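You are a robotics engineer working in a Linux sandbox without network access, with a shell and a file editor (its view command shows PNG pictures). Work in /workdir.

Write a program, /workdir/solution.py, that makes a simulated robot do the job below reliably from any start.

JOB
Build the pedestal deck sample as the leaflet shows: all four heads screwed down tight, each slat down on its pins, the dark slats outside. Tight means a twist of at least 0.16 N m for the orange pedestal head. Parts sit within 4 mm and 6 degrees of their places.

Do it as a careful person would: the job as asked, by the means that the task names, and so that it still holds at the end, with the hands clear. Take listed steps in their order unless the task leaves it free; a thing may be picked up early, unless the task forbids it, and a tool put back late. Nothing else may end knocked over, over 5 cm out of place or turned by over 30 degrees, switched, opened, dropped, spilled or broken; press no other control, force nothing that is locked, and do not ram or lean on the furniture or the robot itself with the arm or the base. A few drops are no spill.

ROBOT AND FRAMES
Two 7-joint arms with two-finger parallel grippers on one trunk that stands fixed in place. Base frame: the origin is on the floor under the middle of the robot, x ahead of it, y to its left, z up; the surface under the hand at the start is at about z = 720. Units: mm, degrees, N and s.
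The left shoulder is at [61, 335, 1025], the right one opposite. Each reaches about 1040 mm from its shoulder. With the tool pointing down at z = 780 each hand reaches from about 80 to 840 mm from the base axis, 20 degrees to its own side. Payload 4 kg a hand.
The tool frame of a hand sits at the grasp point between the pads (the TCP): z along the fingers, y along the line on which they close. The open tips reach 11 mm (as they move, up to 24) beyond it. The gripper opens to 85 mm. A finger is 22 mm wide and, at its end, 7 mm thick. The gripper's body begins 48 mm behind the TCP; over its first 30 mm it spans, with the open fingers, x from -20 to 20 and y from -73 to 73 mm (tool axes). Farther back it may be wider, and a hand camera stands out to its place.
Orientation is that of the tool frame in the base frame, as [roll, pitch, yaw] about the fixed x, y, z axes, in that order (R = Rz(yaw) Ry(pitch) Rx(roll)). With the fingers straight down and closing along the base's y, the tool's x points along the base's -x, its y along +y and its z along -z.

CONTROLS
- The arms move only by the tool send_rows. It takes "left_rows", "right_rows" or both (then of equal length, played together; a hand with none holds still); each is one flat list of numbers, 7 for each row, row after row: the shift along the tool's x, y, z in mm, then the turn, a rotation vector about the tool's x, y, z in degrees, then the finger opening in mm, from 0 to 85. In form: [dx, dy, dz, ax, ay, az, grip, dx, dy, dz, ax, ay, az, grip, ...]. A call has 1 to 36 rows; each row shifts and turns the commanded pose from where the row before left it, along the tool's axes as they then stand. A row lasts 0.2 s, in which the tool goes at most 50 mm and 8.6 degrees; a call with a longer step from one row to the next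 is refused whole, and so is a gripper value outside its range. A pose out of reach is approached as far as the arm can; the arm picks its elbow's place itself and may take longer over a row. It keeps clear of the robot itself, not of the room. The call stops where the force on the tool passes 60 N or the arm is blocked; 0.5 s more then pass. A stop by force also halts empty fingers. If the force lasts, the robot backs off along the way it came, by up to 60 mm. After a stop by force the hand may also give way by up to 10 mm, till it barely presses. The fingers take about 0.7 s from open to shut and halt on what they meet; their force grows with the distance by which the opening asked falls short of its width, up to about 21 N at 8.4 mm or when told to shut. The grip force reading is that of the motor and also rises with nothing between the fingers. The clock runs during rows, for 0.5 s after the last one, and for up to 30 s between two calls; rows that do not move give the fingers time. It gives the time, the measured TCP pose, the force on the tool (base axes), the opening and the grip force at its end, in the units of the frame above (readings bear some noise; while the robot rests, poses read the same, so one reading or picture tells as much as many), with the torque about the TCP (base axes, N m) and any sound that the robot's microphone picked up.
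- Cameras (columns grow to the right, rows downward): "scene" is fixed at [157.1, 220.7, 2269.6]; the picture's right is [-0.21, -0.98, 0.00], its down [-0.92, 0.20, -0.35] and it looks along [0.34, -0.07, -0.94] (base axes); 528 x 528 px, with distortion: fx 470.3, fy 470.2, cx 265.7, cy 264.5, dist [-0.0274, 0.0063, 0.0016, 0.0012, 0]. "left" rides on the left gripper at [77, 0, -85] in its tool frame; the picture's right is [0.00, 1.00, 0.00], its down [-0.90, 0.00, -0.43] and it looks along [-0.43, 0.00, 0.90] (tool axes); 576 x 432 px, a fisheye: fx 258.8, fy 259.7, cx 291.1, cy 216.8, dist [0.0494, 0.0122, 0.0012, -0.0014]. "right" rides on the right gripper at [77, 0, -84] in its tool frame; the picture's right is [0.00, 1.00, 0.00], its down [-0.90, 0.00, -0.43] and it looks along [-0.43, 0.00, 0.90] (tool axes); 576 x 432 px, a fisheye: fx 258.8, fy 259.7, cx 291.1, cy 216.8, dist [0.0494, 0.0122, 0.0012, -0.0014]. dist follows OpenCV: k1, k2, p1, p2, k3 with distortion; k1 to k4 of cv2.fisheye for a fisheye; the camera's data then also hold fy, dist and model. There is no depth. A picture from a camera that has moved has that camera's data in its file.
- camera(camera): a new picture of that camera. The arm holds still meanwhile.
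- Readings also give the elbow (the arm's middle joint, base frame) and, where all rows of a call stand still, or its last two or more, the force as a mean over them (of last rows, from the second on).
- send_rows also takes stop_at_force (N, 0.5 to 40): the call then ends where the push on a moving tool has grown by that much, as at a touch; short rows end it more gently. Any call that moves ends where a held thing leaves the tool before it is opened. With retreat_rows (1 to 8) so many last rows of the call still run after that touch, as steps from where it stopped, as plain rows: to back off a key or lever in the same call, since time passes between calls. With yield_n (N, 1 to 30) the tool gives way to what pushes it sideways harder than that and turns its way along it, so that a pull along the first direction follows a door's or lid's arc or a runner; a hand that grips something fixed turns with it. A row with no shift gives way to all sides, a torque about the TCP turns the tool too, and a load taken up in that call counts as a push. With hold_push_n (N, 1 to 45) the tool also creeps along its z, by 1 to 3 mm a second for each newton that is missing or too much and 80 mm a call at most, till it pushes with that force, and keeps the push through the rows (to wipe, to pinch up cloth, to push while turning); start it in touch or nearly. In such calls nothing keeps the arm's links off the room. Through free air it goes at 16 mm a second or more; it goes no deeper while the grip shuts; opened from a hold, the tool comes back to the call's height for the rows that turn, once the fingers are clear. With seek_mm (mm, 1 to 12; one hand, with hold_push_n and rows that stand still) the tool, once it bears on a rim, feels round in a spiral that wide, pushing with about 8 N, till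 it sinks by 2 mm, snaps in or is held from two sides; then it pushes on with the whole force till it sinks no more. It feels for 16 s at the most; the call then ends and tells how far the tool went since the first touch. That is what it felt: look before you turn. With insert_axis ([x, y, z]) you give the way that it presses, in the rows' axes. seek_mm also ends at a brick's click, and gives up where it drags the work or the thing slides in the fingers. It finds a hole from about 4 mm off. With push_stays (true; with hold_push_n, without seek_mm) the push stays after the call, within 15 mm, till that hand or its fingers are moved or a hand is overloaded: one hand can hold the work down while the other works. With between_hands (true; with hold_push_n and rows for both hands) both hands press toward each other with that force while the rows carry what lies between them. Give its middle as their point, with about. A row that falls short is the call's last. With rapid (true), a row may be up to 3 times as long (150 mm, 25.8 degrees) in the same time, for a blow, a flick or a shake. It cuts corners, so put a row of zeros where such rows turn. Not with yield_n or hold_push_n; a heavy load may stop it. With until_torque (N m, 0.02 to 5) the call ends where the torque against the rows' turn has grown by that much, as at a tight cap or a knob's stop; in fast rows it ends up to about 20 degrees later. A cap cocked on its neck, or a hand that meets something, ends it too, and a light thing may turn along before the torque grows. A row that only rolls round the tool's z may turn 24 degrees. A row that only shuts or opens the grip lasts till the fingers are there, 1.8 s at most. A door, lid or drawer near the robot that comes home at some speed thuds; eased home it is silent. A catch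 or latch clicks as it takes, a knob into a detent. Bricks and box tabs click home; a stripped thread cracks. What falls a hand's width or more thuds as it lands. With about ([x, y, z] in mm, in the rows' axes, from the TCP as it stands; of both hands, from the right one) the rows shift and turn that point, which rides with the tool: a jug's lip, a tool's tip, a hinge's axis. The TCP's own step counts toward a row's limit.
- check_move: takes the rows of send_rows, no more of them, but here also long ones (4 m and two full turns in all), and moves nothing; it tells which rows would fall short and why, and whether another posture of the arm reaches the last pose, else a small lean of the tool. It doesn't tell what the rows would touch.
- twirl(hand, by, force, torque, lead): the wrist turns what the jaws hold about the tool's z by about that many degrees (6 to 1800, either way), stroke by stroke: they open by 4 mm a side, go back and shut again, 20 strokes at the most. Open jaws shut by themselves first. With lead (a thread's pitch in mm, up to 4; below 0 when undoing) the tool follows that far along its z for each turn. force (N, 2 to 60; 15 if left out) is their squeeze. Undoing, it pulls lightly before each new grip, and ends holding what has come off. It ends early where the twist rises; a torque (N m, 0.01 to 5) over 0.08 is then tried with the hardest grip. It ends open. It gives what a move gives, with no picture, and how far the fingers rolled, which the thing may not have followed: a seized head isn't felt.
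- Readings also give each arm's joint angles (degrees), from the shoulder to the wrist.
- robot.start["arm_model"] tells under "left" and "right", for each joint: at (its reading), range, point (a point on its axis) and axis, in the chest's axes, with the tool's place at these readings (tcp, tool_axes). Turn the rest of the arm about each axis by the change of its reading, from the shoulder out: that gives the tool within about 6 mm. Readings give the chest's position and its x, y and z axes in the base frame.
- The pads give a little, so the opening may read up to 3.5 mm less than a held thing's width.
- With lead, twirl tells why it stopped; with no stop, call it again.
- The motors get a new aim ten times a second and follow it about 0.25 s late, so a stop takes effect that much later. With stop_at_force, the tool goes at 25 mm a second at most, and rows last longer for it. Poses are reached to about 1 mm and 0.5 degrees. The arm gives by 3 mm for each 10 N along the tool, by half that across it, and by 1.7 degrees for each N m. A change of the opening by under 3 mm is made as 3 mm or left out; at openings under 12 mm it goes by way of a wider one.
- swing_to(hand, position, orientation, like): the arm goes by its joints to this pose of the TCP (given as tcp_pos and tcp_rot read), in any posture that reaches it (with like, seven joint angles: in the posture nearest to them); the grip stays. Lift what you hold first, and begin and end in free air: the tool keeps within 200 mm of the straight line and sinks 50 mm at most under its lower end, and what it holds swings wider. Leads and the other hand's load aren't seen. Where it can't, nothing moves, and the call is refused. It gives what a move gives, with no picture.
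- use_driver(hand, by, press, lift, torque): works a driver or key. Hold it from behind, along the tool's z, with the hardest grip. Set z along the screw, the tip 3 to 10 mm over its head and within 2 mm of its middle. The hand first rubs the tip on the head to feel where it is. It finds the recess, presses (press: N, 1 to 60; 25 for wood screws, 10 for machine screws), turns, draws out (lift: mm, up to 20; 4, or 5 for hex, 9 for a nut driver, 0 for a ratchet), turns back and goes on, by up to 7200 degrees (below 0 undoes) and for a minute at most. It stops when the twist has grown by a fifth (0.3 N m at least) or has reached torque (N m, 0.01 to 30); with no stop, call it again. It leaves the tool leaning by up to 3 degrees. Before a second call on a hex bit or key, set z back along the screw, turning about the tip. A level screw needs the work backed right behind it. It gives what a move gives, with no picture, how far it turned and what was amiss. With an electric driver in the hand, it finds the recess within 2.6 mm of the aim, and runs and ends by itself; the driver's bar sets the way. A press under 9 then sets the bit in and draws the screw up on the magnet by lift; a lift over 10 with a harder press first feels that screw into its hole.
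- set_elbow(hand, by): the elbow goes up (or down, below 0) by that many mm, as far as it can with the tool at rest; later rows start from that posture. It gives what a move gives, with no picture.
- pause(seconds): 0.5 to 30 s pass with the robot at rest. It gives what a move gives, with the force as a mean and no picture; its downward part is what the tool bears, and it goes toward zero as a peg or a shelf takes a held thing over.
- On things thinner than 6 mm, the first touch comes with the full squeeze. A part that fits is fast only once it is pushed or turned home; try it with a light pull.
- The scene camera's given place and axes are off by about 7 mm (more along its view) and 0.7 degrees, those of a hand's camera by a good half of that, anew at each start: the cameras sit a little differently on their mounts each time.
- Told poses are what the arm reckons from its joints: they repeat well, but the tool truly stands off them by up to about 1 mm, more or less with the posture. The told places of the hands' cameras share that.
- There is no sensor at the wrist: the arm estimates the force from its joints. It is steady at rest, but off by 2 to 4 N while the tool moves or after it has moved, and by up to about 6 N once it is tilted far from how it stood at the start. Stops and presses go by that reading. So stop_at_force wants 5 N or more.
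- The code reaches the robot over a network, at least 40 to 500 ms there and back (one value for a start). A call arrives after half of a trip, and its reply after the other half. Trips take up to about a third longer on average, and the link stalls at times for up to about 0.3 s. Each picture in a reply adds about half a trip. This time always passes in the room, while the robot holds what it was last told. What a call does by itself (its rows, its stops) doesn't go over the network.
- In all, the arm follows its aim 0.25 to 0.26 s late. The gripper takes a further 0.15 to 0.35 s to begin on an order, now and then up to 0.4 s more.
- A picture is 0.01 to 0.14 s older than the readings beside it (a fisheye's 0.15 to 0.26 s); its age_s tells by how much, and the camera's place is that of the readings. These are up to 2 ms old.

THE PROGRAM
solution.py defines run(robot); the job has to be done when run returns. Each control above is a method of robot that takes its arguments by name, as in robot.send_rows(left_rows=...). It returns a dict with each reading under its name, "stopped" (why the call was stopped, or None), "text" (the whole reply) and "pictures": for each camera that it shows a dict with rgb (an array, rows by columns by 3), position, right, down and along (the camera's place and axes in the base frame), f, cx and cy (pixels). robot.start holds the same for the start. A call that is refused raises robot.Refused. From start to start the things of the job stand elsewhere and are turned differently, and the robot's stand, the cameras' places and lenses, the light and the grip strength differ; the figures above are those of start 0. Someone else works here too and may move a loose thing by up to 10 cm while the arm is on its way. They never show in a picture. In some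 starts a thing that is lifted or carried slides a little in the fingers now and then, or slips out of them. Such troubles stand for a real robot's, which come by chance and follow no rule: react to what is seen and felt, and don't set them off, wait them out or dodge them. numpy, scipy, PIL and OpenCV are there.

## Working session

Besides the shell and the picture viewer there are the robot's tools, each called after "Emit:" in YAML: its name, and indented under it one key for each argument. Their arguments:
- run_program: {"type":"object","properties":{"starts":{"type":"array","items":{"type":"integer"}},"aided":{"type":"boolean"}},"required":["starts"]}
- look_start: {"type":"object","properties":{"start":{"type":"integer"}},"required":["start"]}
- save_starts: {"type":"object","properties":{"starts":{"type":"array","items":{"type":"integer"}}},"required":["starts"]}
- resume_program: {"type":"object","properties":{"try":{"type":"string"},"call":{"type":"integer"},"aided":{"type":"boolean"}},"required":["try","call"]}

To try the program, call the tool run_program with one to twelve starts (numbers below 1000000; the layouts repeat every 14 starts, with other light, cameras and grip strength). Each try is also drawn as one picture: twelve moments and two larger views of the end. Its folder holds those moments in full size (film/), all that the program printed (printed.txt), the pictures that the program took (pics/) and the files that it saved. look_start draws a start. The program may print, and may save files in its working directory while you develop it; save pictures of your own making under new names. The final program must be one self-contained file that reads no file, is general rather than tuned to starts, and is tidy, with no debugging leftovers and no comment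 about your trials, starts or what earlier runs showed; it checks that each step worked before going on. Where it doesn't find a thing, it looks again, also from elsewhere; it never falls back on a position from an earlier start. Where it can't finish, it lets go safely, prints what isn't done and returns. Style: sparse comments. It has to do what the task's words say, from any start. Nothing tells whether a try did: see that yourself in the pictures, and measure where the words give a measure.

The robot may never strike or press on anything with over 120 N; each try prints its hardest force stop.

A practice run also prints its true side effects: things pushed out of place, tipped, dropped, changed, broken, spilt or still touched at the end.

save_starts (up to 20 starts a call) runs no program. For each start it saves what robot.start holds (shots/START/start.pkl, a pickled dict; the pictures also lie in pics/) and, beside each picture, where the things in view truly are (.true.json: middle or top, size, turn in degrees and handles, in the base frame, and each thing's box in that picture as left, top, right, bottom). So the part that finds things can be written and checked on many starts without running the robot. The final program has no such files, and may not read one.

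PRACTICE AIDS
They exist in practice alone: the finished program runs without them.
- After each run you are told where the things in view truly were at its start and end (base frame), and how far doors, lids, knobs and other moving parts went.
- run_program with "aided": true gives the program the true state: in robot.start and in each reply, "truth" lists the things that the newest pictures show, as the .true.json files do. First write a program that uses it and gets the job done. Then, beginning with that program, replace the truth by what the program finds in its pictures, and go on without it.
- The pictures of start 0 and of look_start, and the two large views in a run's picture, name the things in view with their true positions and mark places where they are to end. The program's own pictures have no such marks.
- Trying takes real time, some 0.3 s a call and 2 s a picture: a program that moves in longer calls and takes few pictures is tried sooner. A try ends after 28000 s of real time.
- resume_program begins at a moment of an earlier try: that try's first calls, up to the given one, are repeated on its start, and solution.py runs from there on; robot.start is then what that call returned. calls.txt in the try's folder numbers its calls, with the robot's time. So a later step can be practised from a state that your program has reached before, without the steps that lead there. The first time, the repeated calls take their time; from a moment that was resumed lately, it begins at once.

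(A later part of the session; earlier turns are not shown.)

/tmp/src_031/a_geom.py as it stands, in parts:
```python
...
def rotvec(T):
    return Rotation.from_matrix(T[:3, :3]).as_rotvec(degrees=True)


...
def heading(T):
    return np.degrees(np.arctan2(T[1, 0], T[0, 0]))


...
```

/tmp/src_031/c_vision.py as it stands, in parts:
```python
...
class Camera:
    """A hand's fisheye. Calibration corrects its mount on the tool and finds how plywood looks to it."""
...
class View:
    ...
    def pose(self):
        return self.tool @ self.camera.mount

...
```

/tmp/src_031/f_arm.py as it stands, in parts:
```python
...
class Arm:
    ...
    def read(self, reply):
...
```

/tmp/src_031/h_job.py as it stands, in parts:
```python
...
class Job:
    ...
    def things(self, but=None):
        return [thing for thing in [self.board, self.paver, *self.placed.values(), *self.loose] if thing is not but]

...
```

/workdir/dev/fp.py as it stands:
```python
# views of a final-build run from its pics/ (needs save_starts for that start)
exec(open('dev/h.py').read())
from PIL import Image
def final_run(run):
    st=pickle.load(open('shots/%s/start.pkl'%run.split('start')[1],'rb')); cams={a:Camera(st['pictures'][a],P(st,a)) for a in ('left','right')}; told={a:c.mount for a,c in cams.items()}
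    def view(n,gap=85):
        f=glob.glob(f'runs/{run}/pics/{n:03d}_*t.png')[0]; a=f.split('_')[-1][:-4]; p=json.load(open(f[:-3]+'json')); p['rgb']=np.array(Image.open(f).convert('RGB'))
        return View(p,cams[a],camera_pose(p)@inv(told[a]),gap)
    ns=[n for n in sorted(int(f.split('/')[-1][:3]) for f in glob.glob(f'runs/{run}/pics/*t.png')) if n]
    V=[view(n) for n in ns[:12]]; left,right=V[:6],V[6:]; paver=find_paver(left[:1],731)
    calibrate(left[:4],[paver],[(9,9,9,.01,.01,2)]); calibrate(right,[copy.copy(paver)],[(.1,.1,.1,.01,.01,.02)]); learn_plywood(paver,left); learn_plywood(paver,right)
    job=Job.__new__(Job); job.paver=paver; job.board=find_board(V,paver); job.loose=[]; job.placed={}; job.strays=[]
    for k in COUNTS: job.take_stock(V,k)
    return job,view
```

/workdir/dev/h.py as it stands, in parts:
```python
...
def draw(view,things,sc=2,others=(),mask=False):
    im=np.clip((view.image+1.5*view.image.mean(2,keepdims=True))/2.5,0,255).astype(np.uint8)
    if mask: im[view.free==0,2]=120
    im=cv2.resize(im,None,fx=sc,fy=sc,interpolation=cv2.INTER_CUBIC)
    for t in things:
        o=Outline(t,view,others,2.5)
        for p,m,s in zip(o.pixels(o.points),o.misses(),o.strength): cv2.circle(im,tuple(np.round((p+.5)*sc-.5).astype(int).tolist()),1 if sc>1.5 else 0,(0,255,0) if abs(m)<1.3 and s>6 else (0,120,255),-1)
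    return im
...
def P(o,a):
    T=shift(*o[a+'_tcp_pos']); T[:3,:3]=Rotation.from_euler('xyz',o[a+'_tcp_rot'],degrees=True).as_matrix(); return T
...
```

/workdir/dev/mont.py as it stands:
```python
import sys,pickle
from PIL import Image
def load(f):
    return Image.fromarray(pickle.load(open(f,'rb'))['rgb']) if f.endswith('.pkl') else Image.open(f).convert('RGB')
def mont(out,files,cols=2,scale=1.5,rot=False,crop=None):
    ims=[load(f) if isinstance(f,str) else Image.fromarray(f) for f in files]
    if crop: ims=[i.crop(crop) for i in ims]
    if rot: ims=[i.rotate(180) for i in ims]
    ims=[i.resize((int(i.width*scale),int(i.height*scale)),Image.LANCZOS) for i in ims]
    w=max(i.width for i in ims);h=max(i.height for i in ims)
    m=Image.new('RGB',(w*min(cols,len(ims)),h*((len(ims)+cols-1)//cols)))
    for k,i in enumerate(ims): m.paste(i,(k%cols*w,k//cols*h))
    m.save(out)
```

Emit:
run_program:
  starts: [133,134,140,141,142,143,144,145,146,149,152,153]
  aided: false

```text
start 133: the program ran to its end; ended at 1173 s after 522 calls; force stops 0; side effects: none; picture: runs/032_start133/film.png
truly, at the start (base frame, mm): black joist pad middle [558.0, -306.0, 735.0], turned 177.0 degrees; black joist pad middle [572.0, -378.0, 735.0], turned -145.0 degrees; black joist pad middle [774.0, -169.0, 735.0], turned -47.0 degrees; black joist pad middle [661.0, -350.0, 735.0], turned -39.0 degrees; aluminum joist middle [673.0, -2.0, 750.0], turned -90.0 degrees; ivory rim board middle [668.0, 688.0, 754.0], turned 0.0 degrees; aluminum joist middle [673.0, -70.0, 750.0], turned -90.0 degrees; ivory rim board middle [668.0, 733.0, 754.0], turned 0.0 degrees; walnut deck slat middle [673.0, 378.0, 741.0], turned 0.0 degrees; sand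 deck slat middle [673.0, 458.0, 741.0], turned 0.0 degrees; sand deck slat middle [673.0, 618.0, 741.0], turned 0.0 degrees; walnut deck slat middle [673.0, 538.0, 741.0], turned 0.0 degrees; orange pedestal head middle [744.0, -354.0, 757.0], turned -152.0 degrees; orange pedestal head middle [580.0, -142.0, 757.0], turned -60.0 degrees; orange pedestal head middle [668.0, -152.0, 757.0], turned 180.0 degrees; orange pedestal head middle [776.0, -244.0, 757.0], turned 86.0 degrees
truly, at the end (base frame, mm): black joist pad middle [636.0, 97.0, 790.0], turned -45.0 degrees; aluminum joist middle [688.0, 268.0, 813.0], turned -90.0 degrees; ivory rim board middle [803.0, 184.0, 818.0], turned -90.0 degrees; aluminum joist middle [689.0, 98.0, 813.0], turned -90.0 degrees; ivory rim board middle [575.0, 182.0, 818.0], turned -90.0 degrees; walnut deck slat middle [609.0, 182.0, 832.0], turned -90.0 degrees; sand deck slat middle [716.0, 183.0, 832.0], turned -90.0 degrees; sand deck slat middle [662.0, 183.0, 832.0], turned -90.0 degrees; walnut deck slat middle [768.0, 182.0, 832.0], turned 90.0 degrees; orange pedestal head middle [636.0, 268.0, 782.0], turned -149.0 degrees; orange pedestal head middle [636.0, 98.0, 782.0], turned 87.0 degrees; vice screw bar middle [358.0, -580.0, 926.0], turned to -0.0 degrees (shut 0.0, open 200.0); vice jaw middle [432.0, -580.0, 950.0], slid to -0.0 (shut 0.0, open 80.0)
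truly, parts that move: vice screw bar turns from 0 (shut) to 200 (open) degrees: -0 at the start, -0 to -0 on the way, -0 at the end; vice jaw slides from 0 (shut) to 80 (open) mm: -0 at the start, -0 to -0 on the way, -0 at the end
Trouble: a head is not where it was.
The deck sample is built.

start 134: the program ran to its end; ended at 1186 s after 521 calls; force stops 0; side effects: none; picture: runs/032_start134/film.png
truly, at the start (base frame, mm): black joist pad middle [793.0, -223.0, 735.0], turned -152.0 degrees; black joist pad middle [673.0, -376.0, 735.0], turned -34.0 degrees; black joist pad middle [763.0, -152.0, 735.0], turned -90.0 degrees; black joist pad middle [815.0, -319.0, 735.0], turned 177.0 degrees; aluminum joist middle [673.0, -2.0, 750.0], turned -90.0 degrees; ivory rim board middle [668.0, 688.0, 754.0], turned 0.0 degrees; aluminum joist middle [673.0, -70.0, 750.0], turned -90.0 degrees; ivory rim board middle [668.0, 733.0, 754.0], turned 0.0 degrees; walnut deck slat middle [673.0, 378.0, 741.0], turned 0.0 degrees; sand deck slat middle [673.0, 458.0, 741.0], turned 0.0 degrees; sand deck slat middle [673.0, 618.0, 741.0], turned 0.0 degrees; walnut deck slat middle [673.0, 538.0, 741.0], turned 0.0 degrees; orange pedestal head middle [536.0, -140.0, 757.0], turned -84.0 degrees; orange pedestal head middle [667.0, -214.0, 757.0], turned -171.0 degrees; orange pedestal head middle [662.0, -132.0, 757.0], turned 102.0 degrees; orange pedestal head middle [520.0, -343.0, 757.0], turned -176.0 degrees
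truly, at the end (base frame, mm): black joist pad middle [740.0, 99.0, 790.0], turned -90.0 degrees; black joist pad middle [636.0, 98.0, 790.0], turned 177.0 degrees; aluminum joist middle [688.0, 268.0, 813.0], turned -90.0 degrees; ivory rim board middle [802.0, 183.0, 818.0], turned -90.0 degrees; aluminum joist middle [688.0, 99.0, 813.0], turned -90.0 degrees; ivory rim board middle [575.0, 184.0, 818.0], turned -91.0 degrees; walnut deck slat middle [609.0, 183.0, 832.0], turned -90.0 degrees; sand deck slat middle [715.0, 184.0, 832.0], turned -90.0 degrees; sand deck slat middle [662.0, 184.0, 832.0], turned -90.0 degrees; walnut deck slat middle [768.0, 184.0, 832.0], turned 90.0 degrees; orange pedestal head middle [636.0, 268.0, 782.0], turned -168.0 degrees; orange pedestal head middle [739.0, 98.0, 782.0], turned 103.0 degrees; orange pedestal head middle [635.0, 98.0, 782.0], turned -175.0 degrees; vice screw bar middle [358.0, -580.0, 926.0], turned to -0.0 degrees (shut 0.0, open 200.0); vice jaw middle [433.0, -580.0, 950.0], slid to -0.0 (shut 0.0, open 80.0)
truly, parts that move: vice screw bar turns from 0 (shut) to 200 (open) degrees: -0 at the start, -0 to -0 on the way, -0 at the end; vice jaw slides from 0 (shut) to 80 (open) mm: -0 at the start, -0 to -0 on the way, -0 at the end
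The deck sample is built.

start 140: the program ran to its end; ended at 1198 s after 526 calls; force stops 0; side effects: none; picture: runs/032_start140/film.png
truly, at the start (base frame, mm): black joist pad middle [590.0, -146.0, 735.0], turned -101.0 degrees; black joist pad middle [684.0, -367.0, 735.0], turned 20.0 degrees; black joist pad middle [684.0, -242.0, 735.0], turned 112.0 degrees; black joist pad middle [546.0, -389.0, 735.0], turned 103.0 degrees; aluminum joist middle [673.0, -2.0, 750.0], turned -90.0 degrees; ivory rim board middle [668.0, 688.0, 754.0], turned 0.0 degrees; aluminum joist middle [673.0, -70.0, 750.0], turned -90.0 degrees; ivory rim board middle [668.0, 733.0, 754.0], turned 0.0 degrees; walnut deck slat middle [673.0, 378.0, 741.0], turned 0.0 degrees; sand deck slat middle [673.0, 458.0, 741.0], turned 0.0 degrees; sand deck slat middle [673.0, 618.0, 741.0], turned 0.0 degrees; walnut deck slat middle [673.0, 538.0, 741.0], turned 0.0 degrees; orange pedestal head middle [840.0, -226.0, 753.0], turned -179.0 degrees; orange pedestal head middle [591.0, -238.0, 757.0], turned -159.0 degrees; orange pedestal head middle [793.0, -148.0, 757.0], turned 145.0 degrees; orange pedestal head middle [770.0, -363.0, 757.0], turned -47.0 degrees
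truly, at the end (base frame, mm): black joist pad middle [636.0, 98.0, 790.0], turned 107.0 degrees; aluminum joist middle [689.0, 268.0, 813.0], turned -90.0 degrees; ivory rim board middle [803.0, 184.0, 818.0], turned -90.0 degrees; aluminum joist middle [688.0, 98.0, 813.0], turned -90.0 degrees; ivory rim board middle [574.0, 182.0, 818.0], turned -90.0 degrees; walnut deck slat middle [609.0, 183.0, 832.0], turned -90.0 degrees; sand deck slat middle [715.0, 183.0, 832.0], turned -90.0 degrees; sand deck slat middle [663.0, 183.0, 832.0], turned -90.0 degrees; walnut deck slat middle [768.0, 183.0, 832.0], turned 90.0 degrees; orange pedestal head middle [636.0, 98.0, 782.0], turned -180.0 degrees; orange pedestal head middle [636.0, 268.0, 782.0], turned 146.0 degrees; vice screw bar middle [358.0, -580.0, 926.0], turned to -0.0 degrees (shut 0.0, open 200.0); vice jaw middle [433.0, -580.0, 950.0], slid to -0.0 (shut 0.0, open 80.0)
truly, parts that move: vice screw bar turns from 0 (shut) to 200 (open) degrees: -0 at the start, -0 to -0 on the way, -0 at the end; vice jaw slides from 0 (shut) to 80 (open) mm: -0 at the start, -0 to -0 on the way, -0 at the end
The deck sample is built.

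start 141: the program ran to its end; ended at 1258 s after 580 calls; force stops 0; side effects: none; picture: runs/032_start141/film.png
truly, at the start (base frame, mm): black joist pad middle [728.0, -315.0, 735.0], turned 145.0 degrees; black joist pad middle [770.0, -396.0, 732.0], turned 159.0 degrees; black joist pad middle [831.0, -278.0, 735.0], turned -157.0 degrees; black joist pad middle [590.0, -384.0, 735.0], turned 66.0 degrees; aluminum joist middle [739.0, -18.0, 750.0], turned -92.0 degrees; ivory rim board middle [718.0, 688.0, 754.0], turned 0.0 degrees; aluminum joist middle [723.0, -70.0, 750.0], turned -90.0 degrees; ivory rim board middle [718.0, 733.0, 754.0], turned 0.0 degrees; walnut deck slat middle [676.0, 386.0, 741.0], turned 0.0 degrees; sand deck slat middle [723.0, 458.0, 741.0], turned 0.0 degrees; sand deck slat middle [723.0, 618.0, 741.0], turned 0.0 degrees; walnut deck slat middle [723.0, 538.0, 741.0], turned 0.0 degrees; orange pedestal head middle [549.0, 8.0, 754.0], turned -51.0 degrees; orange pedestal head middle [583.0, -177.0, 757.0], turned 158.0 degrees; orange pedestal head middle [552.0, 100.0, 755.0], turned 175.0 degrees; orange pedestal head middle [678.0, -208.0, 757.0], turned 5.0 degrees
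truly, at the end (base frame, mm): black joist pad middle [685.0, 98.0, 790.0], turned 175.0 degrees; aluminum joist middle [738.0, 98.0, 813.0], turned -90.0 degrees; ivory rim board middle [851.0, 183.0, 818.0], turned -90.0 degrees; aluminum joist middle [737.0, 268.0, 813.0], turned -90.0 degrees; ivory rim board middle [624.0, 182.0, 818.0], turned -90.0 degrees; walnut deck slat middle [658.0, 182.0, 832.0], turned -90.0 degrees; sand deck slat middle [711.0, 183.0, 832.0], turned -89.0 degrees; sand deck slat middle [764.0, 182.0, 832.0], turned -90.0 degrees; walnut deck slat middle [816.0, 183.0, 832.0], turned 90.0 degrees; vice screw bar middle [408.0, -580.0, 926.0], turned to -0.0 degrees (shut 0.0, open 200.0); vice jaw middle [482.0, -580.0, 950.0], slid to -0.0 (shut 0.0, open 80.0)
truly, parts that move: vice screw bar turns from 0 (shut) to 200 (open) degrees: -0 at the start, -0 to -0 on the way, -0 at the end; vice jaw slides from 0 (shut) to 80 (open) mm: -0 at the start, -0 to -0 on the way, -0 at the end
Trouble: the fingers did not get round a pad.
Trouble: a rim does not sit right.
Trouble: a walnut left the fingers.
The deck sample is built.

start 142: the program ran to its end; ended at 3021 s after 881 calls; force stops 0; side effects: deck paver tipped; deck head1 on the floor; deck pad1 on the floor; deck head2 on the floor; deck pad2 on the floor; deck head3 on the floor; picture: runs/032_start142/film.png
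truly, at the start (base frame, mm): black joist pad middle [667.0, -177.0, 735.0], turned -139.0 degrees; black joist pad middle [576.0, -379.0, 735.0], turned -5.0 degrees; black joist pad middle [795.0, -166.0, 735.0], turned 42.0 degrees; black joist pad middle [807.0, -260.0, 735.0], turned -48.0 degrees; aluminum joist middle [673.0, -2.0, 750.0], turned -90.0 degrees; ivory rim board middle [668.0, 688.0, 754.0], turned 0.0 degrees; aluminum joist middle [673.0, -70.0, 750.0], turned -90.0 degrees; ivory rim board middle [668.0, 733.0, 754.0], turned 0.0 degrees; walnut deck slat middle [673.0, 378.0, 741.0], turned 0.0 degrees; sand deck slat middle [673.0, 458.0, 741.0], turned 0.0 degrees; sand deck slat middle [673.0, 618.0, 741.0], turned 0.0 degrees; walnut deck slat middle [673.0, 538.0, 741.0], turned 0.0 degrees; orange pedestal head middle [518.0, -162.0, 757.0], turned -8.0 degrees; orange pedestal head middle [526.0, -266.0, 757.0], turned -174.0 degrees; orange pedestal head middle [654.0, -260.0, 757.0], turned 78.0 degrees; orange pedestal head middle [745.0, -381.0, 757.0], turned 22.0 degrees
truly, at the end (base frame, mm): black joist pad middle [252.0, -288.0, 4.0], turned 69.0 degrees; black joist pad middle [462.0, -380.0, 4.0], turned 74.0 degrees; aluminum joist middle [168.0, -201.0, 15.0], turned -30.0 degrees; ivory rim board middle [595.0, -108.0, 754.0], turned 60.0 degrees; aluminum joist middle [307.0, -461.0, 16.0], turned -106.0 degrees; ivory rim board middle [799.0, 191.0, 754.0], turned -93.0 degrees; walnut deck slat middle [673.0, 378.0, 741.0], turned 0.0 degrees; sand deck slat middle [673.0, 458.0, 741.0], turned 0.0 degrees; sand deck slat middle [673.0, 618.0, 741.0], turned 0.0 degrees; walnut deck slat middle [673.0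, 538.0, 741.0], turned 0.0 degrees; vice screw bar middle [358.0, -580.0, 926.0], turned to -0.0 degrees (shut 0.0, open 200.0); vice jaw middle [433.0, -580.0, 950.0], slid to -0.0 (shut 0.0, open 80.0)
truly, parts that move: vice jaw slides from 0 (shut) to 80 (open) mm: -0 at the start, -0 to -0 on the way, -0 at the end; vice screw bar turns from 0 (shut) to 200 (open) degrees: -0 at the start, -0 to -0 on the way, -0 at the end
Trouble: a rim does not sit in the fingers as it did.
Trouble: the left arm fell short.
Trouble: a rim is not where it was.
Trouble: a rim is not where it was.
Trouble: the right arm fell short.
Trouble: a rim does not sit right.
Trouble: the right arm fell short.
Trouble: the right arm fell short.
Trouble: a joist is not where it was.
Trouble: no joist was found.
Trouble: no joist was found.
Not done: joist, joist, rim, rim, sand, sand, walnut, walnut

start 143: the program ran to its end; ended at 1753 s after 542 calls; force stops 0; side effects: none; picture: runs/032_start143/film.png
truly, at the start (base frame, mm): black joist pad middle [738.0, -323.0, 735.0], turned -162.0 degrees; black joist pad middle [641.0, -379.0, 735.0], turned 25.0 degrees; black joist pad middle [805.0, -160.0, 735.0], turned 149.0 degrees; black joist pad middle [816.0, -274.0, 735.0], turned -9.0 degrees; aluminum joist middle [637.0, -6.0, 750.0], turned 98.0 degrees; ivory rim board middle [668.0, 688.0, 754.0], turned 0.0 degrees; aluminum joist middle [673.0, -70.0, 750.0], turned -90.0 degrees; ivory rim board middle [668.0, 733.0, 754.0], turned 0.0 degrees; walnut deck slat middle [673.0, 378.0, 741.0], turned 0.0 degrees; sand deck slat middle [673.0, 458.0, 741.0], turned 0.0 degrees; sand deck slat middle [673.0, 618.0, 741.0], turned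 0.0 degrees; walnut deck slat middle [673.0, 538.0, 741.0], turned 0.0 degrees; orange pedestal head middle [575.0, -133.0, 757.0], turned -113.0 degrees; orange pedestal head middle [589.0, -235.0, 757.0], turned -127.0 degrees; orange pedestal head middle [550.0, -355.0, 757.0], turned -60.0 degrees; orange pedestal head middle [685.0, -239.0, 757.0], turned 129.0 degrees
truly, at the end (base frame, mm): black joist pad middle [738.0, -323.0, 735.0], turned -162.0 degrees; black joist pad middle [641.0, -379.0, 735.0], turned 25.0 degrees; black joist pad middle [805.0, -160.0, 735.0], turned 149.0 degrees; black joist pad middle [816.0, -274.0, 735.0], turned -9.0 degrees; aluminum joist middle [637.0, -6.0, 750.0], turned 98.0 degrees; ivory rim board middle [668.0, 688.0, 754.0], turned 0.0 degrees; aluminum joist middle [673.0, -70.0, 750.0], turned -90.0 degrees; ivory rim board middle [668.0, 733.0, 754.0], turned 0.0 degrees; walnut deck slat middle [673.0, 378.0, 741.0], turned 0.0 degrees; sand deck slat middle [673.0, 458.0, 741.0], turned 0.0 degrees; sand deck slat middle [673.0, 618.0, 741.0], turned 0.0 degrees; walnut deck slat middle [673.0, 538.0, 741.0], turned 0.0 degrees; orange pedestal head middle [695.0, -146.0, 757.0], turned -117.0 degrees; orange pedestal head middle [589.0, -235.0, 757.0], turned -127.0 degrees; orange pedestal head middle [550.0, -355.0, 757.0], turned -60.0 degrees; orange pedestal head middle [685.0, -239.0, 757.0], turned 129.0 degrees
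Trouble: a head is not where it was.
Trouble: a head is not where it was.
Trouble: a head is not where it was.
Trouble: a head is not where it was.
Trouble: a head is not where it was.
Trouble: a head is not where it was.
Trouble: a head is not where it was.
Trouble: a head is not where it was.
Trouble: a head is not where it was.
Trouble: a head is not where it was.
Trouble: a head is not where it was.
Trouble: the left arm fell short.
Trouble: a head is not where it was.
Trouble: a head is not where it was.
Trouble: a head is not where it was.
Trouble: a head is not where it was.
Not done: head, head, head, head, pad, pad, pad, pad, joist, joist, rim, rim, sand, sand, walnut, walnut

start 144: the program ran to its end; ended at 1262 s after 557 calls; force stops 0; side effects: none; picture: runs/032_start144/film.png
truly, at the start (base frame, mm): black joist pad middle [561.0, -364.0, 735.0], turned -180.0 degrees; black joist pad middle [546.0, -142.0, 735.0], turned -51.0 degrees; black joist pad middle [689.0, -234.0, 735.0], turned 126.0 degrees; black joist pad middle [827.0, -232.0, 733.0], turned -24.0 degrees; aluminum joist middle [542.0, 144.0, 750.0], turned -178.0 degrees; ivory rim board middle [668.0, 688.0, 754.0], turned 0.0 degrees; aluminum joist middle [703.0, -5.0, 750.0], turned -100.0 degrees; ivory rim board middle [668.0, 733.0, 754.0], turned 0.0 degrees; walnut deck slat middle [673.0, 378.0, 741.0], turned 0.0 degrees; sand deck slat middle [673.0, 458.0, 741.0], turned 0.0 degrees; sand deck slat middle [673.0, 618.0, 741.0], turned 0.0 degrees; walnut deck slat middle [673.0, 538.0, 741.0], turned 0.0 degrees; orange pedestal head middle [669.0, -133.0, 757.0], turned -163.0 degrees; orange pedestal head middle [691.0, -367.0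, 757.0], turned 3.0 degrees; orange pedestal head middle [842.0, -153.0, 752.0], turned -80.0 degrees; orange pedestal head middle [768.0, -373.0, 757.0], turned -2.0 degrees
truly, at the end (base frame, mm): black joist pad middle [740.0, 97.0, 790.0], turned 128.0 degrees; black joist pad middle [636.0, 98.0, 790.0], turned -19.0 degrees; aluminum joist middle [687.0, 98.0, 813.0], turned -90.0 degrees; ivory rim board middle [802.0, 184.0, 818.0], turned -90.0 degrees; aluminum joist middle [688.0, 268.0, 813.0], turned -90.0 degrees; ivory rim board middle [574.0, 182.0, 818.0], turned -90.0 degrees; walnut deck slat middle [608.0, 182.0, 832.0], turned -90.0 degrees; sand deck slat middle [715.0, 183.0, 832.0], turned -90.0 degrees; sand deck slat middle [661.0, 183.0, 832.0], turned -90.0 degrees; walnut deck slat middle [767.0, 184.0, 832.0], turned 90.0 degrees; orange pedestal head middle [740.0, 97.0, 782.0], turned 5.0 degrees; orange pedestal head middle [636.0, 97.0, 782.0], turned -72.0 degrees; orange pedestal head middle [636.0, 267.0, 782.0], turned -1.0 degrees; vice screw bar middle [358.0, -580.0, 926.0], turned to -0.0 degrees (shut 0.0, open 200.0); vice jaw middle [432.0, -580.0, 950.0], slid to -0.0 (shut 0.0, open 80.0)
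truly, parts that move: vice screw bar turns from 0 (shut) to 200 (open) degrees: -0 at the start, -0 to -0 on the way, -0 at the end; vice jaw slides from 0 (shut) to 80 (open) mm: -0 at the start, -0 to -0 on the way, -0 at the end
The deck sample is built.

start 145: the program ran to its end; ended at 1134 s after 488 calls; force stops 0; side effects: none; picture: runs/032_start145/film.png
truly, at the start (base frame, mm): black joist pad middle [529.0, -293.0, 735.0], turned 171.0 degrees; black joist pad middle [646.0, -370.0, 735.0], turned -177.0 degrees; black joist pad middle [551.0, -185.0, 735.0], turned -158.0 degrees; black joist pad middle [736.0, -247.0, 735.0], turned -91.0 degrees; aluminum joist middle [724.0, -2.0, 750.0], turned 89.0 degrees; ivory rim board middle [668.0, 688.0, 754.0], turned 0.0 degrees; aluminum joist middle [673.0, -70.0, 750.0], turned -90.0 degrees; ivory rim board middle [668.0, 733.0, 754.0], turned 0.0 degrees; walnut deck slat middle [622.0, 373.0, 741.0], turned -172.0 degrees; sand deck slat middle [673.0, 458.0, 741.0], turned 0.0 degrees; sand deck slat middle [673.0, 618.0, 741.0], turned 0.0 degrees; walnut deck slat middle [673.0, 538.0, 741.0], turned 0.0 degrees; orange pedestal head middle [841.0, -250.0, 753.0], turned 13.0 degrees; orange pedestal head middle [692.0, -151.0, 757.0], turned -162.0 degrees; orange pedestal head middle [747.0, -366.0, 757.0], turned 109.0 degrees; orange pedestal head middle [668.0, -242.0, 757.0], turned 180.0 degrees
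truly, at the end (base frame, mm): black joist pad middle [637.0, 97.0, 790.0], turned -176.0 degrees; aluminum joist middle [689.0, 98.0, 813.0], turned 90.0 degrees; ivory rim board middle [803.0, 182.0, 818.0], turned -90.0 degrees; aluminum joist middle [689.0, 267.0, 813.0], turned -90.0 degrees; ivory rim board middle [575.0, 184.0, 818.0], turned -90.0 degrees; walnut deck slat middle [610.0, 182.0, 832.0], turned 90.0 degrees; sand deck slat middle [663.0, 183.0, 832.0], turned -90.0 degrees; sand deck slat middle [716.0, 183.0, 832.0], turned -90.0 degrees; walnut deck slat middle [768.0, 183.0, 832.0], turned 90.0 degrees; orange pedestal head middle [636.0, 97.0, 782.0], turned 14.0 degrees; vice screw bar middle [358.0, -580.0, 926.0], turned to -0.0 degrees (shut 0.0, open 200.0); vice jaw middle [432.0, -580.0, 950.0], slid to -0.0 (shut 0.0, open 80.0)
truly, parts that move: vice screw bar turns from 0 (shut) to 200 (open) degrees: -0 at the start, -0 to -0 on the way, -0 at the end; vice jaw slides from 0 (shut) to 80 (open) mm: -0 at the start, -0 to -0 on the way, -0 at the end
The deck sample is built.

start 146: the program ran to its end; ended at 1089 s after 509 calls; force stops 0; side effects: none; picture: runs/032_start146/film.png
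truly, at the start (base frame, mm): black joist pad middle [577.0, -365.0, 735.0], turned -99.0 degrees; black joist pad middle [686.0, -396.0, 732.0], turned 16.0 degrees; black joist pad middle [825.0, -153.0, 734.0], turned 117.0 degrees; black joist pad middle [675.0, -226.0, 735.0], turned 180.0 degrees; aluminum joist middle [673.0, -2.0, 750.0], turned -90.0 degrees; ivory rim board middle [668.0, 688.0, 754.0], turned 0.0 degrees; aluminum joist middle [673.0, -70.0, 750.0], turned -90.0 degrees; ivory rim board middle [668.0, 733.0, 754.0], turned 0.0 degrees; walnut deck slat middle [673.0, 378.0, 741.0], turned 0.0 degrees; sand deck slat middle [673.0, 458.0, 741.0], turned 0.0 degrees; sand deck slat middle [673.0, 618.0, 741.0], turned 0.0 degrees; walnut deck slat middle [673.0, 538.0, 741.0], turned 0.0 degrees; orange pedestal head middle [516.0, -142.0, 757.0], turned -50.0 degrees; orange pedestal head middle [771.0, -350.0, 757.0], turned -48.0 degrees; orange pedestal head middle [559.0, -233.0, 757.0], turned 142.0 degrees; orange pedestal head middle [679.0, -152.0, 757.0], turned -106.0 degrees
truly, at the end (base frame, mm): black joist pad middle [635.0, 98.0, 790.0], turned 121.0 degrees; aluminum joist middle [689.0, 268.0, 813.0], turned -90.0 degrees; ivory rim board middle [803.0, 183.0, 818.0], turned -90.0 degrees; aluminum joist middle [688.0, 98.0, 813.0], turned -90.0 degrees; ivory rim board middle [574.0, 183.0, 818.0], turned -91.0 degrees; walnut deck slat middle [768.0, 183.0, 832.0], turned 90.0 degrees; sand deck slat middle [715.0, 184.0, 832.0], turned -91.0 degrees; sand deck slat middle [662.0, 184.0, 832.0], turned -90.0 degrees; walnut deck slat middle [608.0, 184.0, 832.0], turned -90.0 degrees; orange pedestal head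 middle [636.0, 98.0, 782.0], turned -47.0 degrees; orange pedestal head middle [636.0, 268.0, 782.0], turned -105.0 degrees; vice screw bar middle [358.0, -580.0, 926.0], turned to -0.0 degrees (shut 0.0, open 200.0); vice jaw middle [432.0, -580.0, 950.0], slid to -0.0 (shut 0.0, open 80.0)
truly, parts that move: vice screw bar turns from 0 (shut) to 200 (open) degrees: -0 at the start, -0 to -0 on the way, -0 at the end; vice jaw slides from 0 (shut) to 80 (open) mm: -0 at the start, -0 to -0 on the way, -0 at the end
Trouble: the fingers did not get round a pad.
The deck sample is built.

start 149: the program ran to its end; ended at 1294 s after 515 calls; force stops 0; side effects: none; picture: runs/032_start149/film.png
truly, at the start (base frame, mm): black joist pad middle [520.0, -321.0, 735.0], turned 143.0 degrees; black joist pad middle [645.0, -391.0, 734.0], turned -168.0 degrees; black joist pad middle [804.0, -159.0, 735.0], turned 82.0 degrees; black joist pad middle [652.0, -321.0, 735.0], turned -175.0 degrees; aluminum joist middle [817.0, 9.0, 750.0], turned -91.0 degrees; ivory rim board middle [668.0, 688.0, 754.0], turned 0.0 degrees; aluminum joist middle [673.0, -70.0, 750.0], turned -90.0 degrees; ivory rim board middle [668.0, 733.0, 754.0], turned 0.0 degrees; walnut deck slat middle [673.0, 378.0, 741.0], turned 0.0 degrees; sand deck slat middle [673.0, 458.0, 741.0], turned 0.0 degrees; sand deck slat middle [673.0, 618.0, 741.0], turned 0.0 degrees; walnut deck slat middle [673.0, 538.0, 741.0], turned 0.0 degrees; orange pedestal head middle [583.0, -142.0, 757.0], turned 41.0 degrees; orange pedestal head middle [573.0, -242.0, 757.0], turned 180.0 degrees; orange pedestal head middle [767.0, -329.0, 757.0], turned 10.0 degrees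; orange pedestal head middle [713.0, -186.0, 757.0], turned -115.0 degrees
truly, at the end (base frame, mm): black joist pad middle [636.0, 98.0, 790.0], turned -180.0 degrees; aluminum joist middle [689.0, 98.0, 813.0], turned -89.0 degrees; ivory rim board middle [802.0, 184.0, 818.0], turned -89.0 degrees; aluminum joist middle [687.0, 268.0, 813.0], turned -89.0 degrees; ivory rim board middle [574.0, 181.0, 818.0], turned -89.0 degrees; walnut deck slat middle [766.0, 185.0, 832.0], turned 91.0 degrees; sand deck slat middle [713.0, 184.0, 832.0], turned -89.0 degrees; sand deck slat middle [662.0, 182.0, 832.0], turned -90.0 degrees; walnut deck slat middle [609.0, 181.0, 832.0], turned -89.0 degrees; orange pedestal head middle [635.0, 267.0, 782.0], turned -115.0 degrees; vice screw bar middle [358.0, -580.0, 926.0], turned to -0.0 degrees (shut 0.0, open 200.0); vice jaw middle [432.0, -580.0, 950.0], slid to -0.0 (shut 0.0, open 80.0)
truly, parts that move: vice screw bar turns from 0 (shut) to 200 (open) degrees: -0 at the start, -0 to -0 on the way, -0 at the end; vice jaw slides from 0 (shut) to 80 (open) mm: -0 at the start, -0 to -0 on the way, -0 at the end
Trouble: a head is not where it was.
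Trouble: a joist left the fingers.
Trouble: a walnut left the fingers.
The deck sample is built.

start 152: the program ran to its end; ended at 1152 s after 512 calls; force stops 0; side effects: none; picture: runs/032_start152/film.png
truly, at the start (base frame, mm): black joist pad middle [554.0, -331.0, 735.0], turned -19.0 degrees; black joist pad middle [699.0, -373.0, 735.0], turned -75.0 degrees; black joist pad middle [789.0, -336.0, 735.0], turned 128.0 degrees; black joist pad middle [830.0, -186.0, 732.0], turned -165.0 degrees; aluminum joist middle [833.0, -12.0, 749.0], turned -92.0 degrees; ivory rim board middle [668.0, 688.0, 754.0], turned 0.0 degrees; aluminum joist middle [673.0, -70.0, 750.0], turned -90.0 degrees; ivory rim board middle [668.0, 733.0, 754.0], turned 0.0 degrees; walnut deck slat middle [673.0, 378.0, 741.0], turned 0.0 degrees; sand deck slat middle [673.0, 458.0, 741.0], turned 0.0 degrees; sand deck slat middle [673.0, 618.0, 741.0], turned 0.0 degrees; walnut deck slat middle [673.0, 538.0, 741.0], turned 0.0 degrees; orange pedestal head middle [573.0, -152.0, 757.0], turned 180.0 degrees; orange pedestal head middle [556.0, -242.0, 757.0], turned 24.0 degrees; orange pedestal head middle [716.0, -140.0, 757.0], turned -179.0 degrees; orange pedestal head middle [668.0, -242.0, 757.0], turned 180.0 degrees
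truly, at the end (base frame, mm): black joist pad middle [740.0, 97.0, 790.0], turned -18.0 degrees; black joist pad middle [637.0, 97.0, 790.0], turned -165.0 degrees; aluminum joist middle [689.0, 98.0, 813.0], turned -90.0 degrees; ivory rim board middle [802.0, 184.0, 818.0], turned -90.0 degrees; aluminum joist middle [688.0, 267.0, 813.0], turned -90.0 degrees; ivory rim board middle [574.0, 182.0, 818.0], turned -90.0 degrees; walnut deck slat middle [609.0, 181.0, 832.0], turned -90.0 degrees; sand deck slat middle [714.0, 183.0, 832.0], turned -90.0 degrees; sand deck slat middle [662.0, 183.0, 832.0], turned -89.0 degrees; walnut deck slat middle [768.0, 183.0, 832.0], turned 91.0 degrees; orange pedestal head middle [740.0, 98.0, 782.0], turned 25.0 degrees; orange pedestal head middle [636.0, 268.0, 782.0], turned -178.0 degrees; orange pedestal head middle [636.0, 98.0, 782.0], turned -177.0 degrees; vice screw bar middle [358.0, -580.0, 926.0], turned to -0.0 degrees (shut 0.0, open 200.0); vice jaw middle [433.0, -580.0, 950.0], slid to -0.0 (shut 0.0, open 80.0)
truly, parts that move: vice screw bar turns from 0 (shut) to 200 (open) degrees: -0 at the start, -0 to -0 on the way, -0 at the end; vice jaw slides from 0 (shut) to 80 (open) mm: -0 at the start, -0 to -0 on the way, -0 at the end
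Trouble: a head is not where it was.
The deck sample is built.

start 153: the program ran to its end; ended at 1092 s after 501 calls; force stops 0; side effects: none; picture: runs/032_start153/film.png
truly, at the start (base frame, mm): black joist pad middle [548.0, -318.0, 735.0], turned 41.0 degrees; black joist pad middle [756.0, -391.0, 734.0], turned -111.0 degrees; black joist pad middle [829.0, -270.0, 733.0], turned 16.0 degrees; black joist pad middle [518.0, -155.0, 735.0], turned -89.0 degrees; aluminum joist middle [720.0, 2.0, 750.0], turned 92.0 degrees; ivory rim board middle [668.0, 688.0, 754.0], turned 0.0 degrees; aluminum joist middle [683.0, -66.0, 750.0], turned 89.0 degrees; ivory rim board middle [668.0, 733.0, 754.0], turned 0.0 degrees; walnut deck slat middle [526.0, 262.0, 741.0], turned 86.0 degrees; sand deck slat middle [673.0, 458.0, 741.0], turned 0.0 degrees; sand deck slat middle [673.0, 618.0, 741.0], turned 0.0 degrees; walnut deck slat middle [673.0, 538.0, 741.0], turned 0.0 degrees; orange pedestal head middle [525.0, 61.0, 757.0], turned -67.0 degrees; orange pedestal head middle [527.0, -227.0, 757.0], turned 108.0 degrees; orange pedestal head middle [700.0, -229.0, 757.0], turned -34.0 degrees; orange pedestal head middle [553.0, -407.0, 752.0], turned -66.0 degrees
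truly, at the end (base frame, mm): black joist pad middle [740.0, 97.0, 790.0], turned 43.0 degrees; black joist pad middle [636.0, 97.0, 790.0], turned -125.0 degrees; aluminum joist middle [688.0, 267.0, 813.0], turned 90.0 degrees; ivory rim board middle [802.0, 182.0, 818.0], turned -90.0 degrees; aluminum joist middle [688.0, 98.0, 813.0], turned 90.0 degrees; ivory rim board middle [574.0, 183.0, 818.0], turned -90.0 degrees; walnut deck slat middle [609.0, 183.0, 832.0], turned 90.0 degrees; sand deck slat middle [714.0, 183.0, 832.0], turned -90.0 degrees; sand deck slat middle [662.0, 183.0, 832.0], turned -90.0 degrees; walnut deck slat middle [767.0, 182.0, 832.0], turned 90.0 degrees; orange pedestal head middle [740.0, 97.0, 782.0], turned 109.0 degrees; orange pedestal head middle [636.0, 267.0, 782.0], turned -32.0 degrees; orange pedestal head middle [636.0, 97.0, 782.0], turned -80.0 degrees; vice screw bar middle [358.0, -580.0, 926.0], turned to -0.0 degrees (shut 0.0, open 200.0); vice jaw middle [432.0, -580.0, 950.0], slid to -0.0 (shut 0.0, open 80.0)
truly, parts that move: vice jaw slides from 0 (shut) to 80 (open) mm: -0 at the start, -0 to -0 on the way, -0 at the end; vice screw bar turns from 0 (shut) to 200 (open) degrees: -0 at the start, -0 to -0 on the way, -0 at the end
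Trouble: a head is not where it was.
The deck sample is built.
```

```bash
cd /workdir; for s in 142 143; do ls runs/032_start$s/pics/*.png | sed 's/.*\///;s/.png//;s/_left/L/;s/_right/R/' | head -140| tr '\n' ' '; echo; done
```

```text
000L 000R 000_scene 002L 005L 007L 010L 012L 015L 019R 021R 024R 026R 029R 031R 036L 038L 044L 050L 101L 104L 106L 111L 116L 161L 163L 166L 170L 175L 218L 221R 223R 228R 235L 237L 242L 247L 288L 291L 293L 297L 299L 304L 307R 310R 314R 321L 323L 327L 333L 336R 338R 342R 349L 352L 356L 361L 364R 366R 370R 378L 380L 384L 388L 392L 397L 399L 402L 406L 412L 414L 416L 420L 426L 433L 435L 437L 441L 443L 445L 449L 453L 457L 467L 469L 471L 474L 476L 478L 480L 482L 485R 487R 489R 491R 493R 497L 499L 501L 503L 505L 507L 510L 512L 514L 517R 519R 521R 523R 525R 527R 530R 534R 541L 543L 545L 547L 549L 552L 554L 556L 558L 561R 563R 565R 570L 572L 576L 578L 580L 587L 589L 591L 593L 595L 597L 599L 601L 603L 606R 
000L 000R 000_scene 002L 005L 007L 010L 012L 015L 019R 021R 024R 026R 029R 031R 036L 038L 041L 043L 046L 050R 052R 055R 057R 060R 064L 067L 069L 071L 074L 077R 080R 082R 084R 087R 090R 092R 094R 098L 100L 102L 105L 107L 109L 111L 114L 116L 118L 120L 122L 126R 128R 130R 132R 134R 137R 139R 141R 144L 147L 149L 151L 154L 156L 158L 160L 162L 165R 168R 170R 172R 174R 177R 179R 181R 184L 186L 189L 191L 194L 196L 198L 200L 202L 205R 207R 209R 212R 214R 216R 219R 221R 224L 226L 228L 230L 233L 235L 237L 239L 241L 244R 246R 248R 250R 252R 255R 257R 259R 262L 264L 266L 268L 271L 273L 275L 277L 279L 282R 284R 286R 288R 290R 293R 295R 297R 300L 302L 304L 306L 309L 311L 313L 315L 317L 320R 322R 324R 326R 328R 
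```

View /workdir/runs/032_start142/film.png

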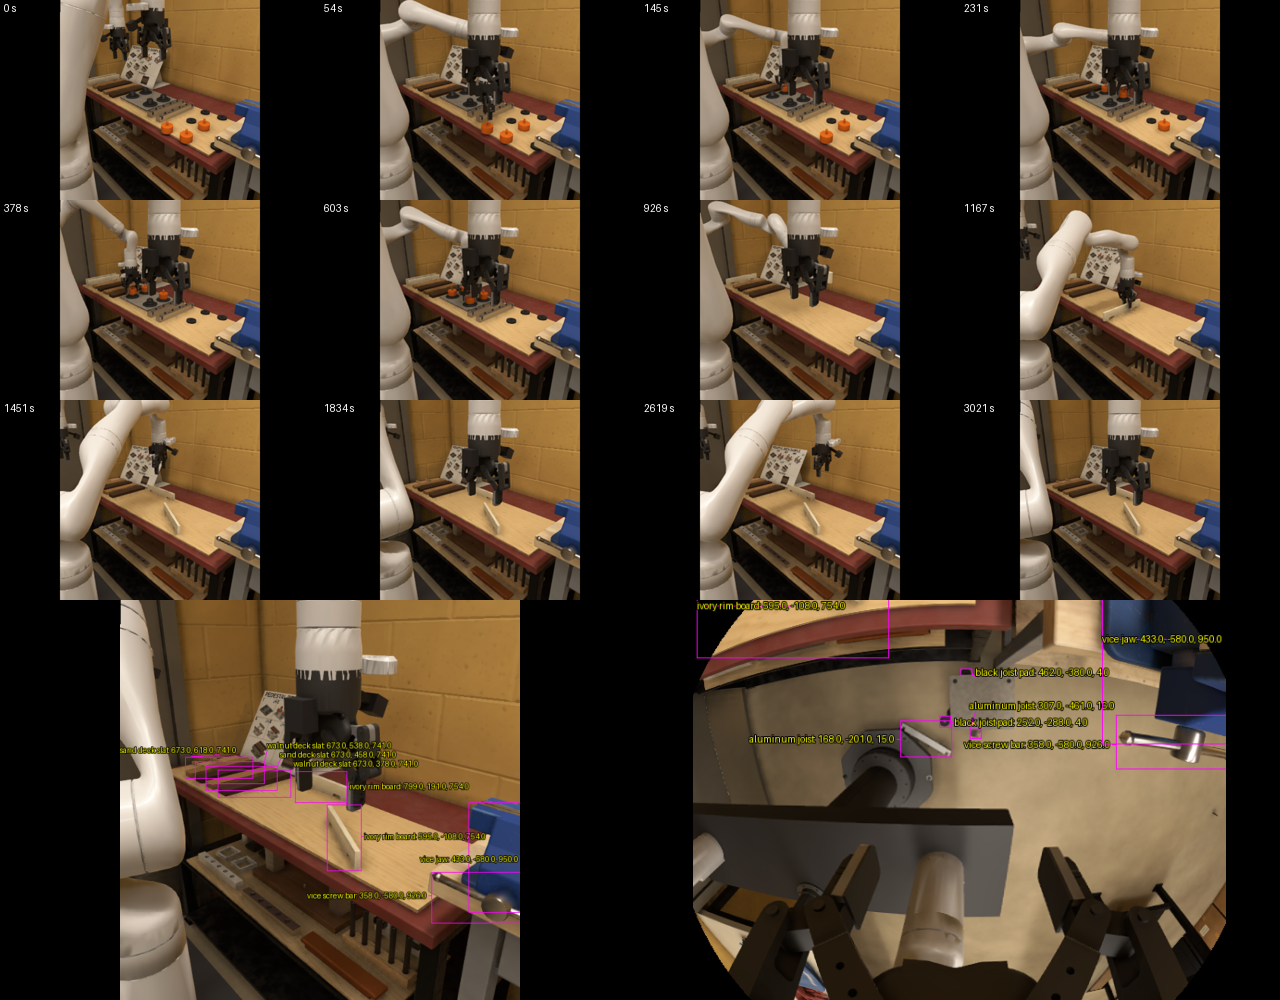

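Emit:
save_starts:
  starts: [142,143]

```text
shots/142: start.pkl, pics/000_scene.true.json, pics/000_right.true.json, pics/000_left.true.json
shots/143: start.pkl, pics/000_scene.true.json, pics/000_right.true.json, pics/000_left.true.json
```

```bash
cd /workdir; python3 - <<'E'
exec(open('dev/mont.py').read())
import json,glob
a='runs/032_start142/pics/%03d_left.png'; b='runs/032_start143/pics/%03d_left.png'
mont('/tmp/m1.png',[a%n for n in (441,443,445,449,453,457,467,469)]+[b%n for n in (36,38,64,67)],cols=4,scale=.75)
for f in [a%n for n in (437,441,443,445,449,453,457,467,469)]+[b%n for n in (36,64,98)]:
    j=json.load(open(f[:-3]+'json')); print(f[-13:],[round(v,1) for v in j['position']],[round(v,2) for v in j['along']])
ns=sorted(int(f.split('/')[-1][:3]) for f in glob.glob('runs/032_start142/pics/*t.png'))[2:]
L=open('runs/032_start142/calls.txt').read().strip().split('\n'); k=0; last=0
for l in L:
    t=float(l.split()[1]); c='camera' in l
    if k<len(ns) and 441<=ns[k]<=469: print(l.split()[0],t,round(t-last,1),('PIC %d\n'%ns[k]) if c else l.split()[3][:5],end='; ')
    k+=c; last=t
E
cat > /tmp/r11.py <<'E'
exec(open('dev/fp.py').read())
job,view=final_run('032_start143')
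print('paver',job.paver.pose[:3,3],heading(job.paver.pose),'board',job.board.pose[:3,3],heading(job.board.pose))
for p in job.loose: print(p.kind,p.pose[:3,3].round(1),end='; ')
st=pickle.load(open('shots/143/start.pkl','rb'))
for a,n in (('left',2),('right',19)):
    d=inv(Camera(st['pictures'][a],P(st,a)).mount)@view(n).camera.mount; print(a,d[:3,3],rotvec(d),view(n).camera.plywood)
mont('/tmp/m2.png',[draw(view(n),job.things(),1,job.things()) for n in (2,5,7,10,31,36)],cols=3,scale=1)
E
timeout 100 python3 /tmp/r11.py
```

```text
/437_left.png [746.7, 689.0, 881.4] [-0.18, -0.0, -0.98]
/441_left.png [786.7, 107.7, 981.8] [0.11, 0.18, -0.98]
/443_left.png [788.5, 132.4, 973.2] [0.08, 0.02, -1.0]
/445_left.png [792.1, 149.3, 978.6] [0.06, -0.09, -0.99]
/449_left.png [791.4, 165.3, 990.8] [0.07, -0.2, -0.98]
/453_left.png [789.4, 183.1, 992.6] [0.09, -0.32, -0.94]
/457_left.png [789.7, 195.9, 994.0] [0.08, -0.4, -0.91]
/467_left.png [572.2, -97.4, 1035.3] [0.29, 0.32, -0.9]
/469_left.png [712.0, -52.2, 1036.2] [-0.36, 0.21, -0.91]
/036_left.png [719.3, 107.8, 969.0] [-0.23, 0.61, -0.76]
/064_left.png [719.6, 107.9, 970.1] [-0.23, 0.6, -0.76]
/098_left.png [736.2, 265.4, 1033.1] [0.08, 0.43, -0.9]
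387 892.0 1.7 send_; 388 893.7 1.7 send_; 389 899.1 5.4 send_; 390 899.3 0.2 PIC 441
; 391 901.7 2.4 send_; 392 901.8 0.1 PIC 443
; 393 904.1 2.3 send_; 394 904.2 0.1 PIC 445
; 395 906.4 2.2 send_; 396 907.8 1.4 send_; 397 908.8 1.0 send_; 398 908.9 0.1 PIC 449
; 399 911.1 2.2 send_; 400 912.7 1.6 send_; 401 913.7 1.0 send_; 402 913.8 0.1 PIC 453
; 403 915.9 2.1 send_; 404 917.5 1.6 send_; 405 918.5 1.0 send_; 406 918.6 0.1 PIC 457
; 407 923.9 5.3 send_; 408 926.1 2.2 send_; 409 931.0 4.9 swing; 410 936.6 5.6 send_; 411 939.7 3.1 send_; 412 941.1 1.4 send_; 413 942.5 1.4 send_; 414 948.2 5.7 send_; 415 948.3 0.1 PIC 467
; 416 951.6 3.3 send_; 417 951.8 0.2 PIC 469
; paver [694.94 177.9  730.43] -1.5129100063485268 board [675.24 178.91 719.43] -2.0808710765908716
head [ 545.8 -353.3  730.1]; head [ 686.8 -239.4  729.8]; head [ 591.6 -232.1  729.7]; walnut [677.  532.6 729.5]; rim [668.1 686.9 730.3]; rim [675.4 729.3 730.2]; joist [636.3  -8.1 728.7]; joist [669.9 -73.2 729.6]; pad [ 816.5 -278.3  729.8]; pad [ 809.2 -164.6  729.8]; pad [ 737.5 -324.   730. ]; pad [ 638.8 -377.   729.9]; left [ 2.86  4.46 15.63] [1.11 0.08 1.16] [0.25 0.45 4.76]
right [ 2.35 -2.32 -0.44] [ 0.17 -0.49  1.52] [0.21 0.42 5.  ]
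```

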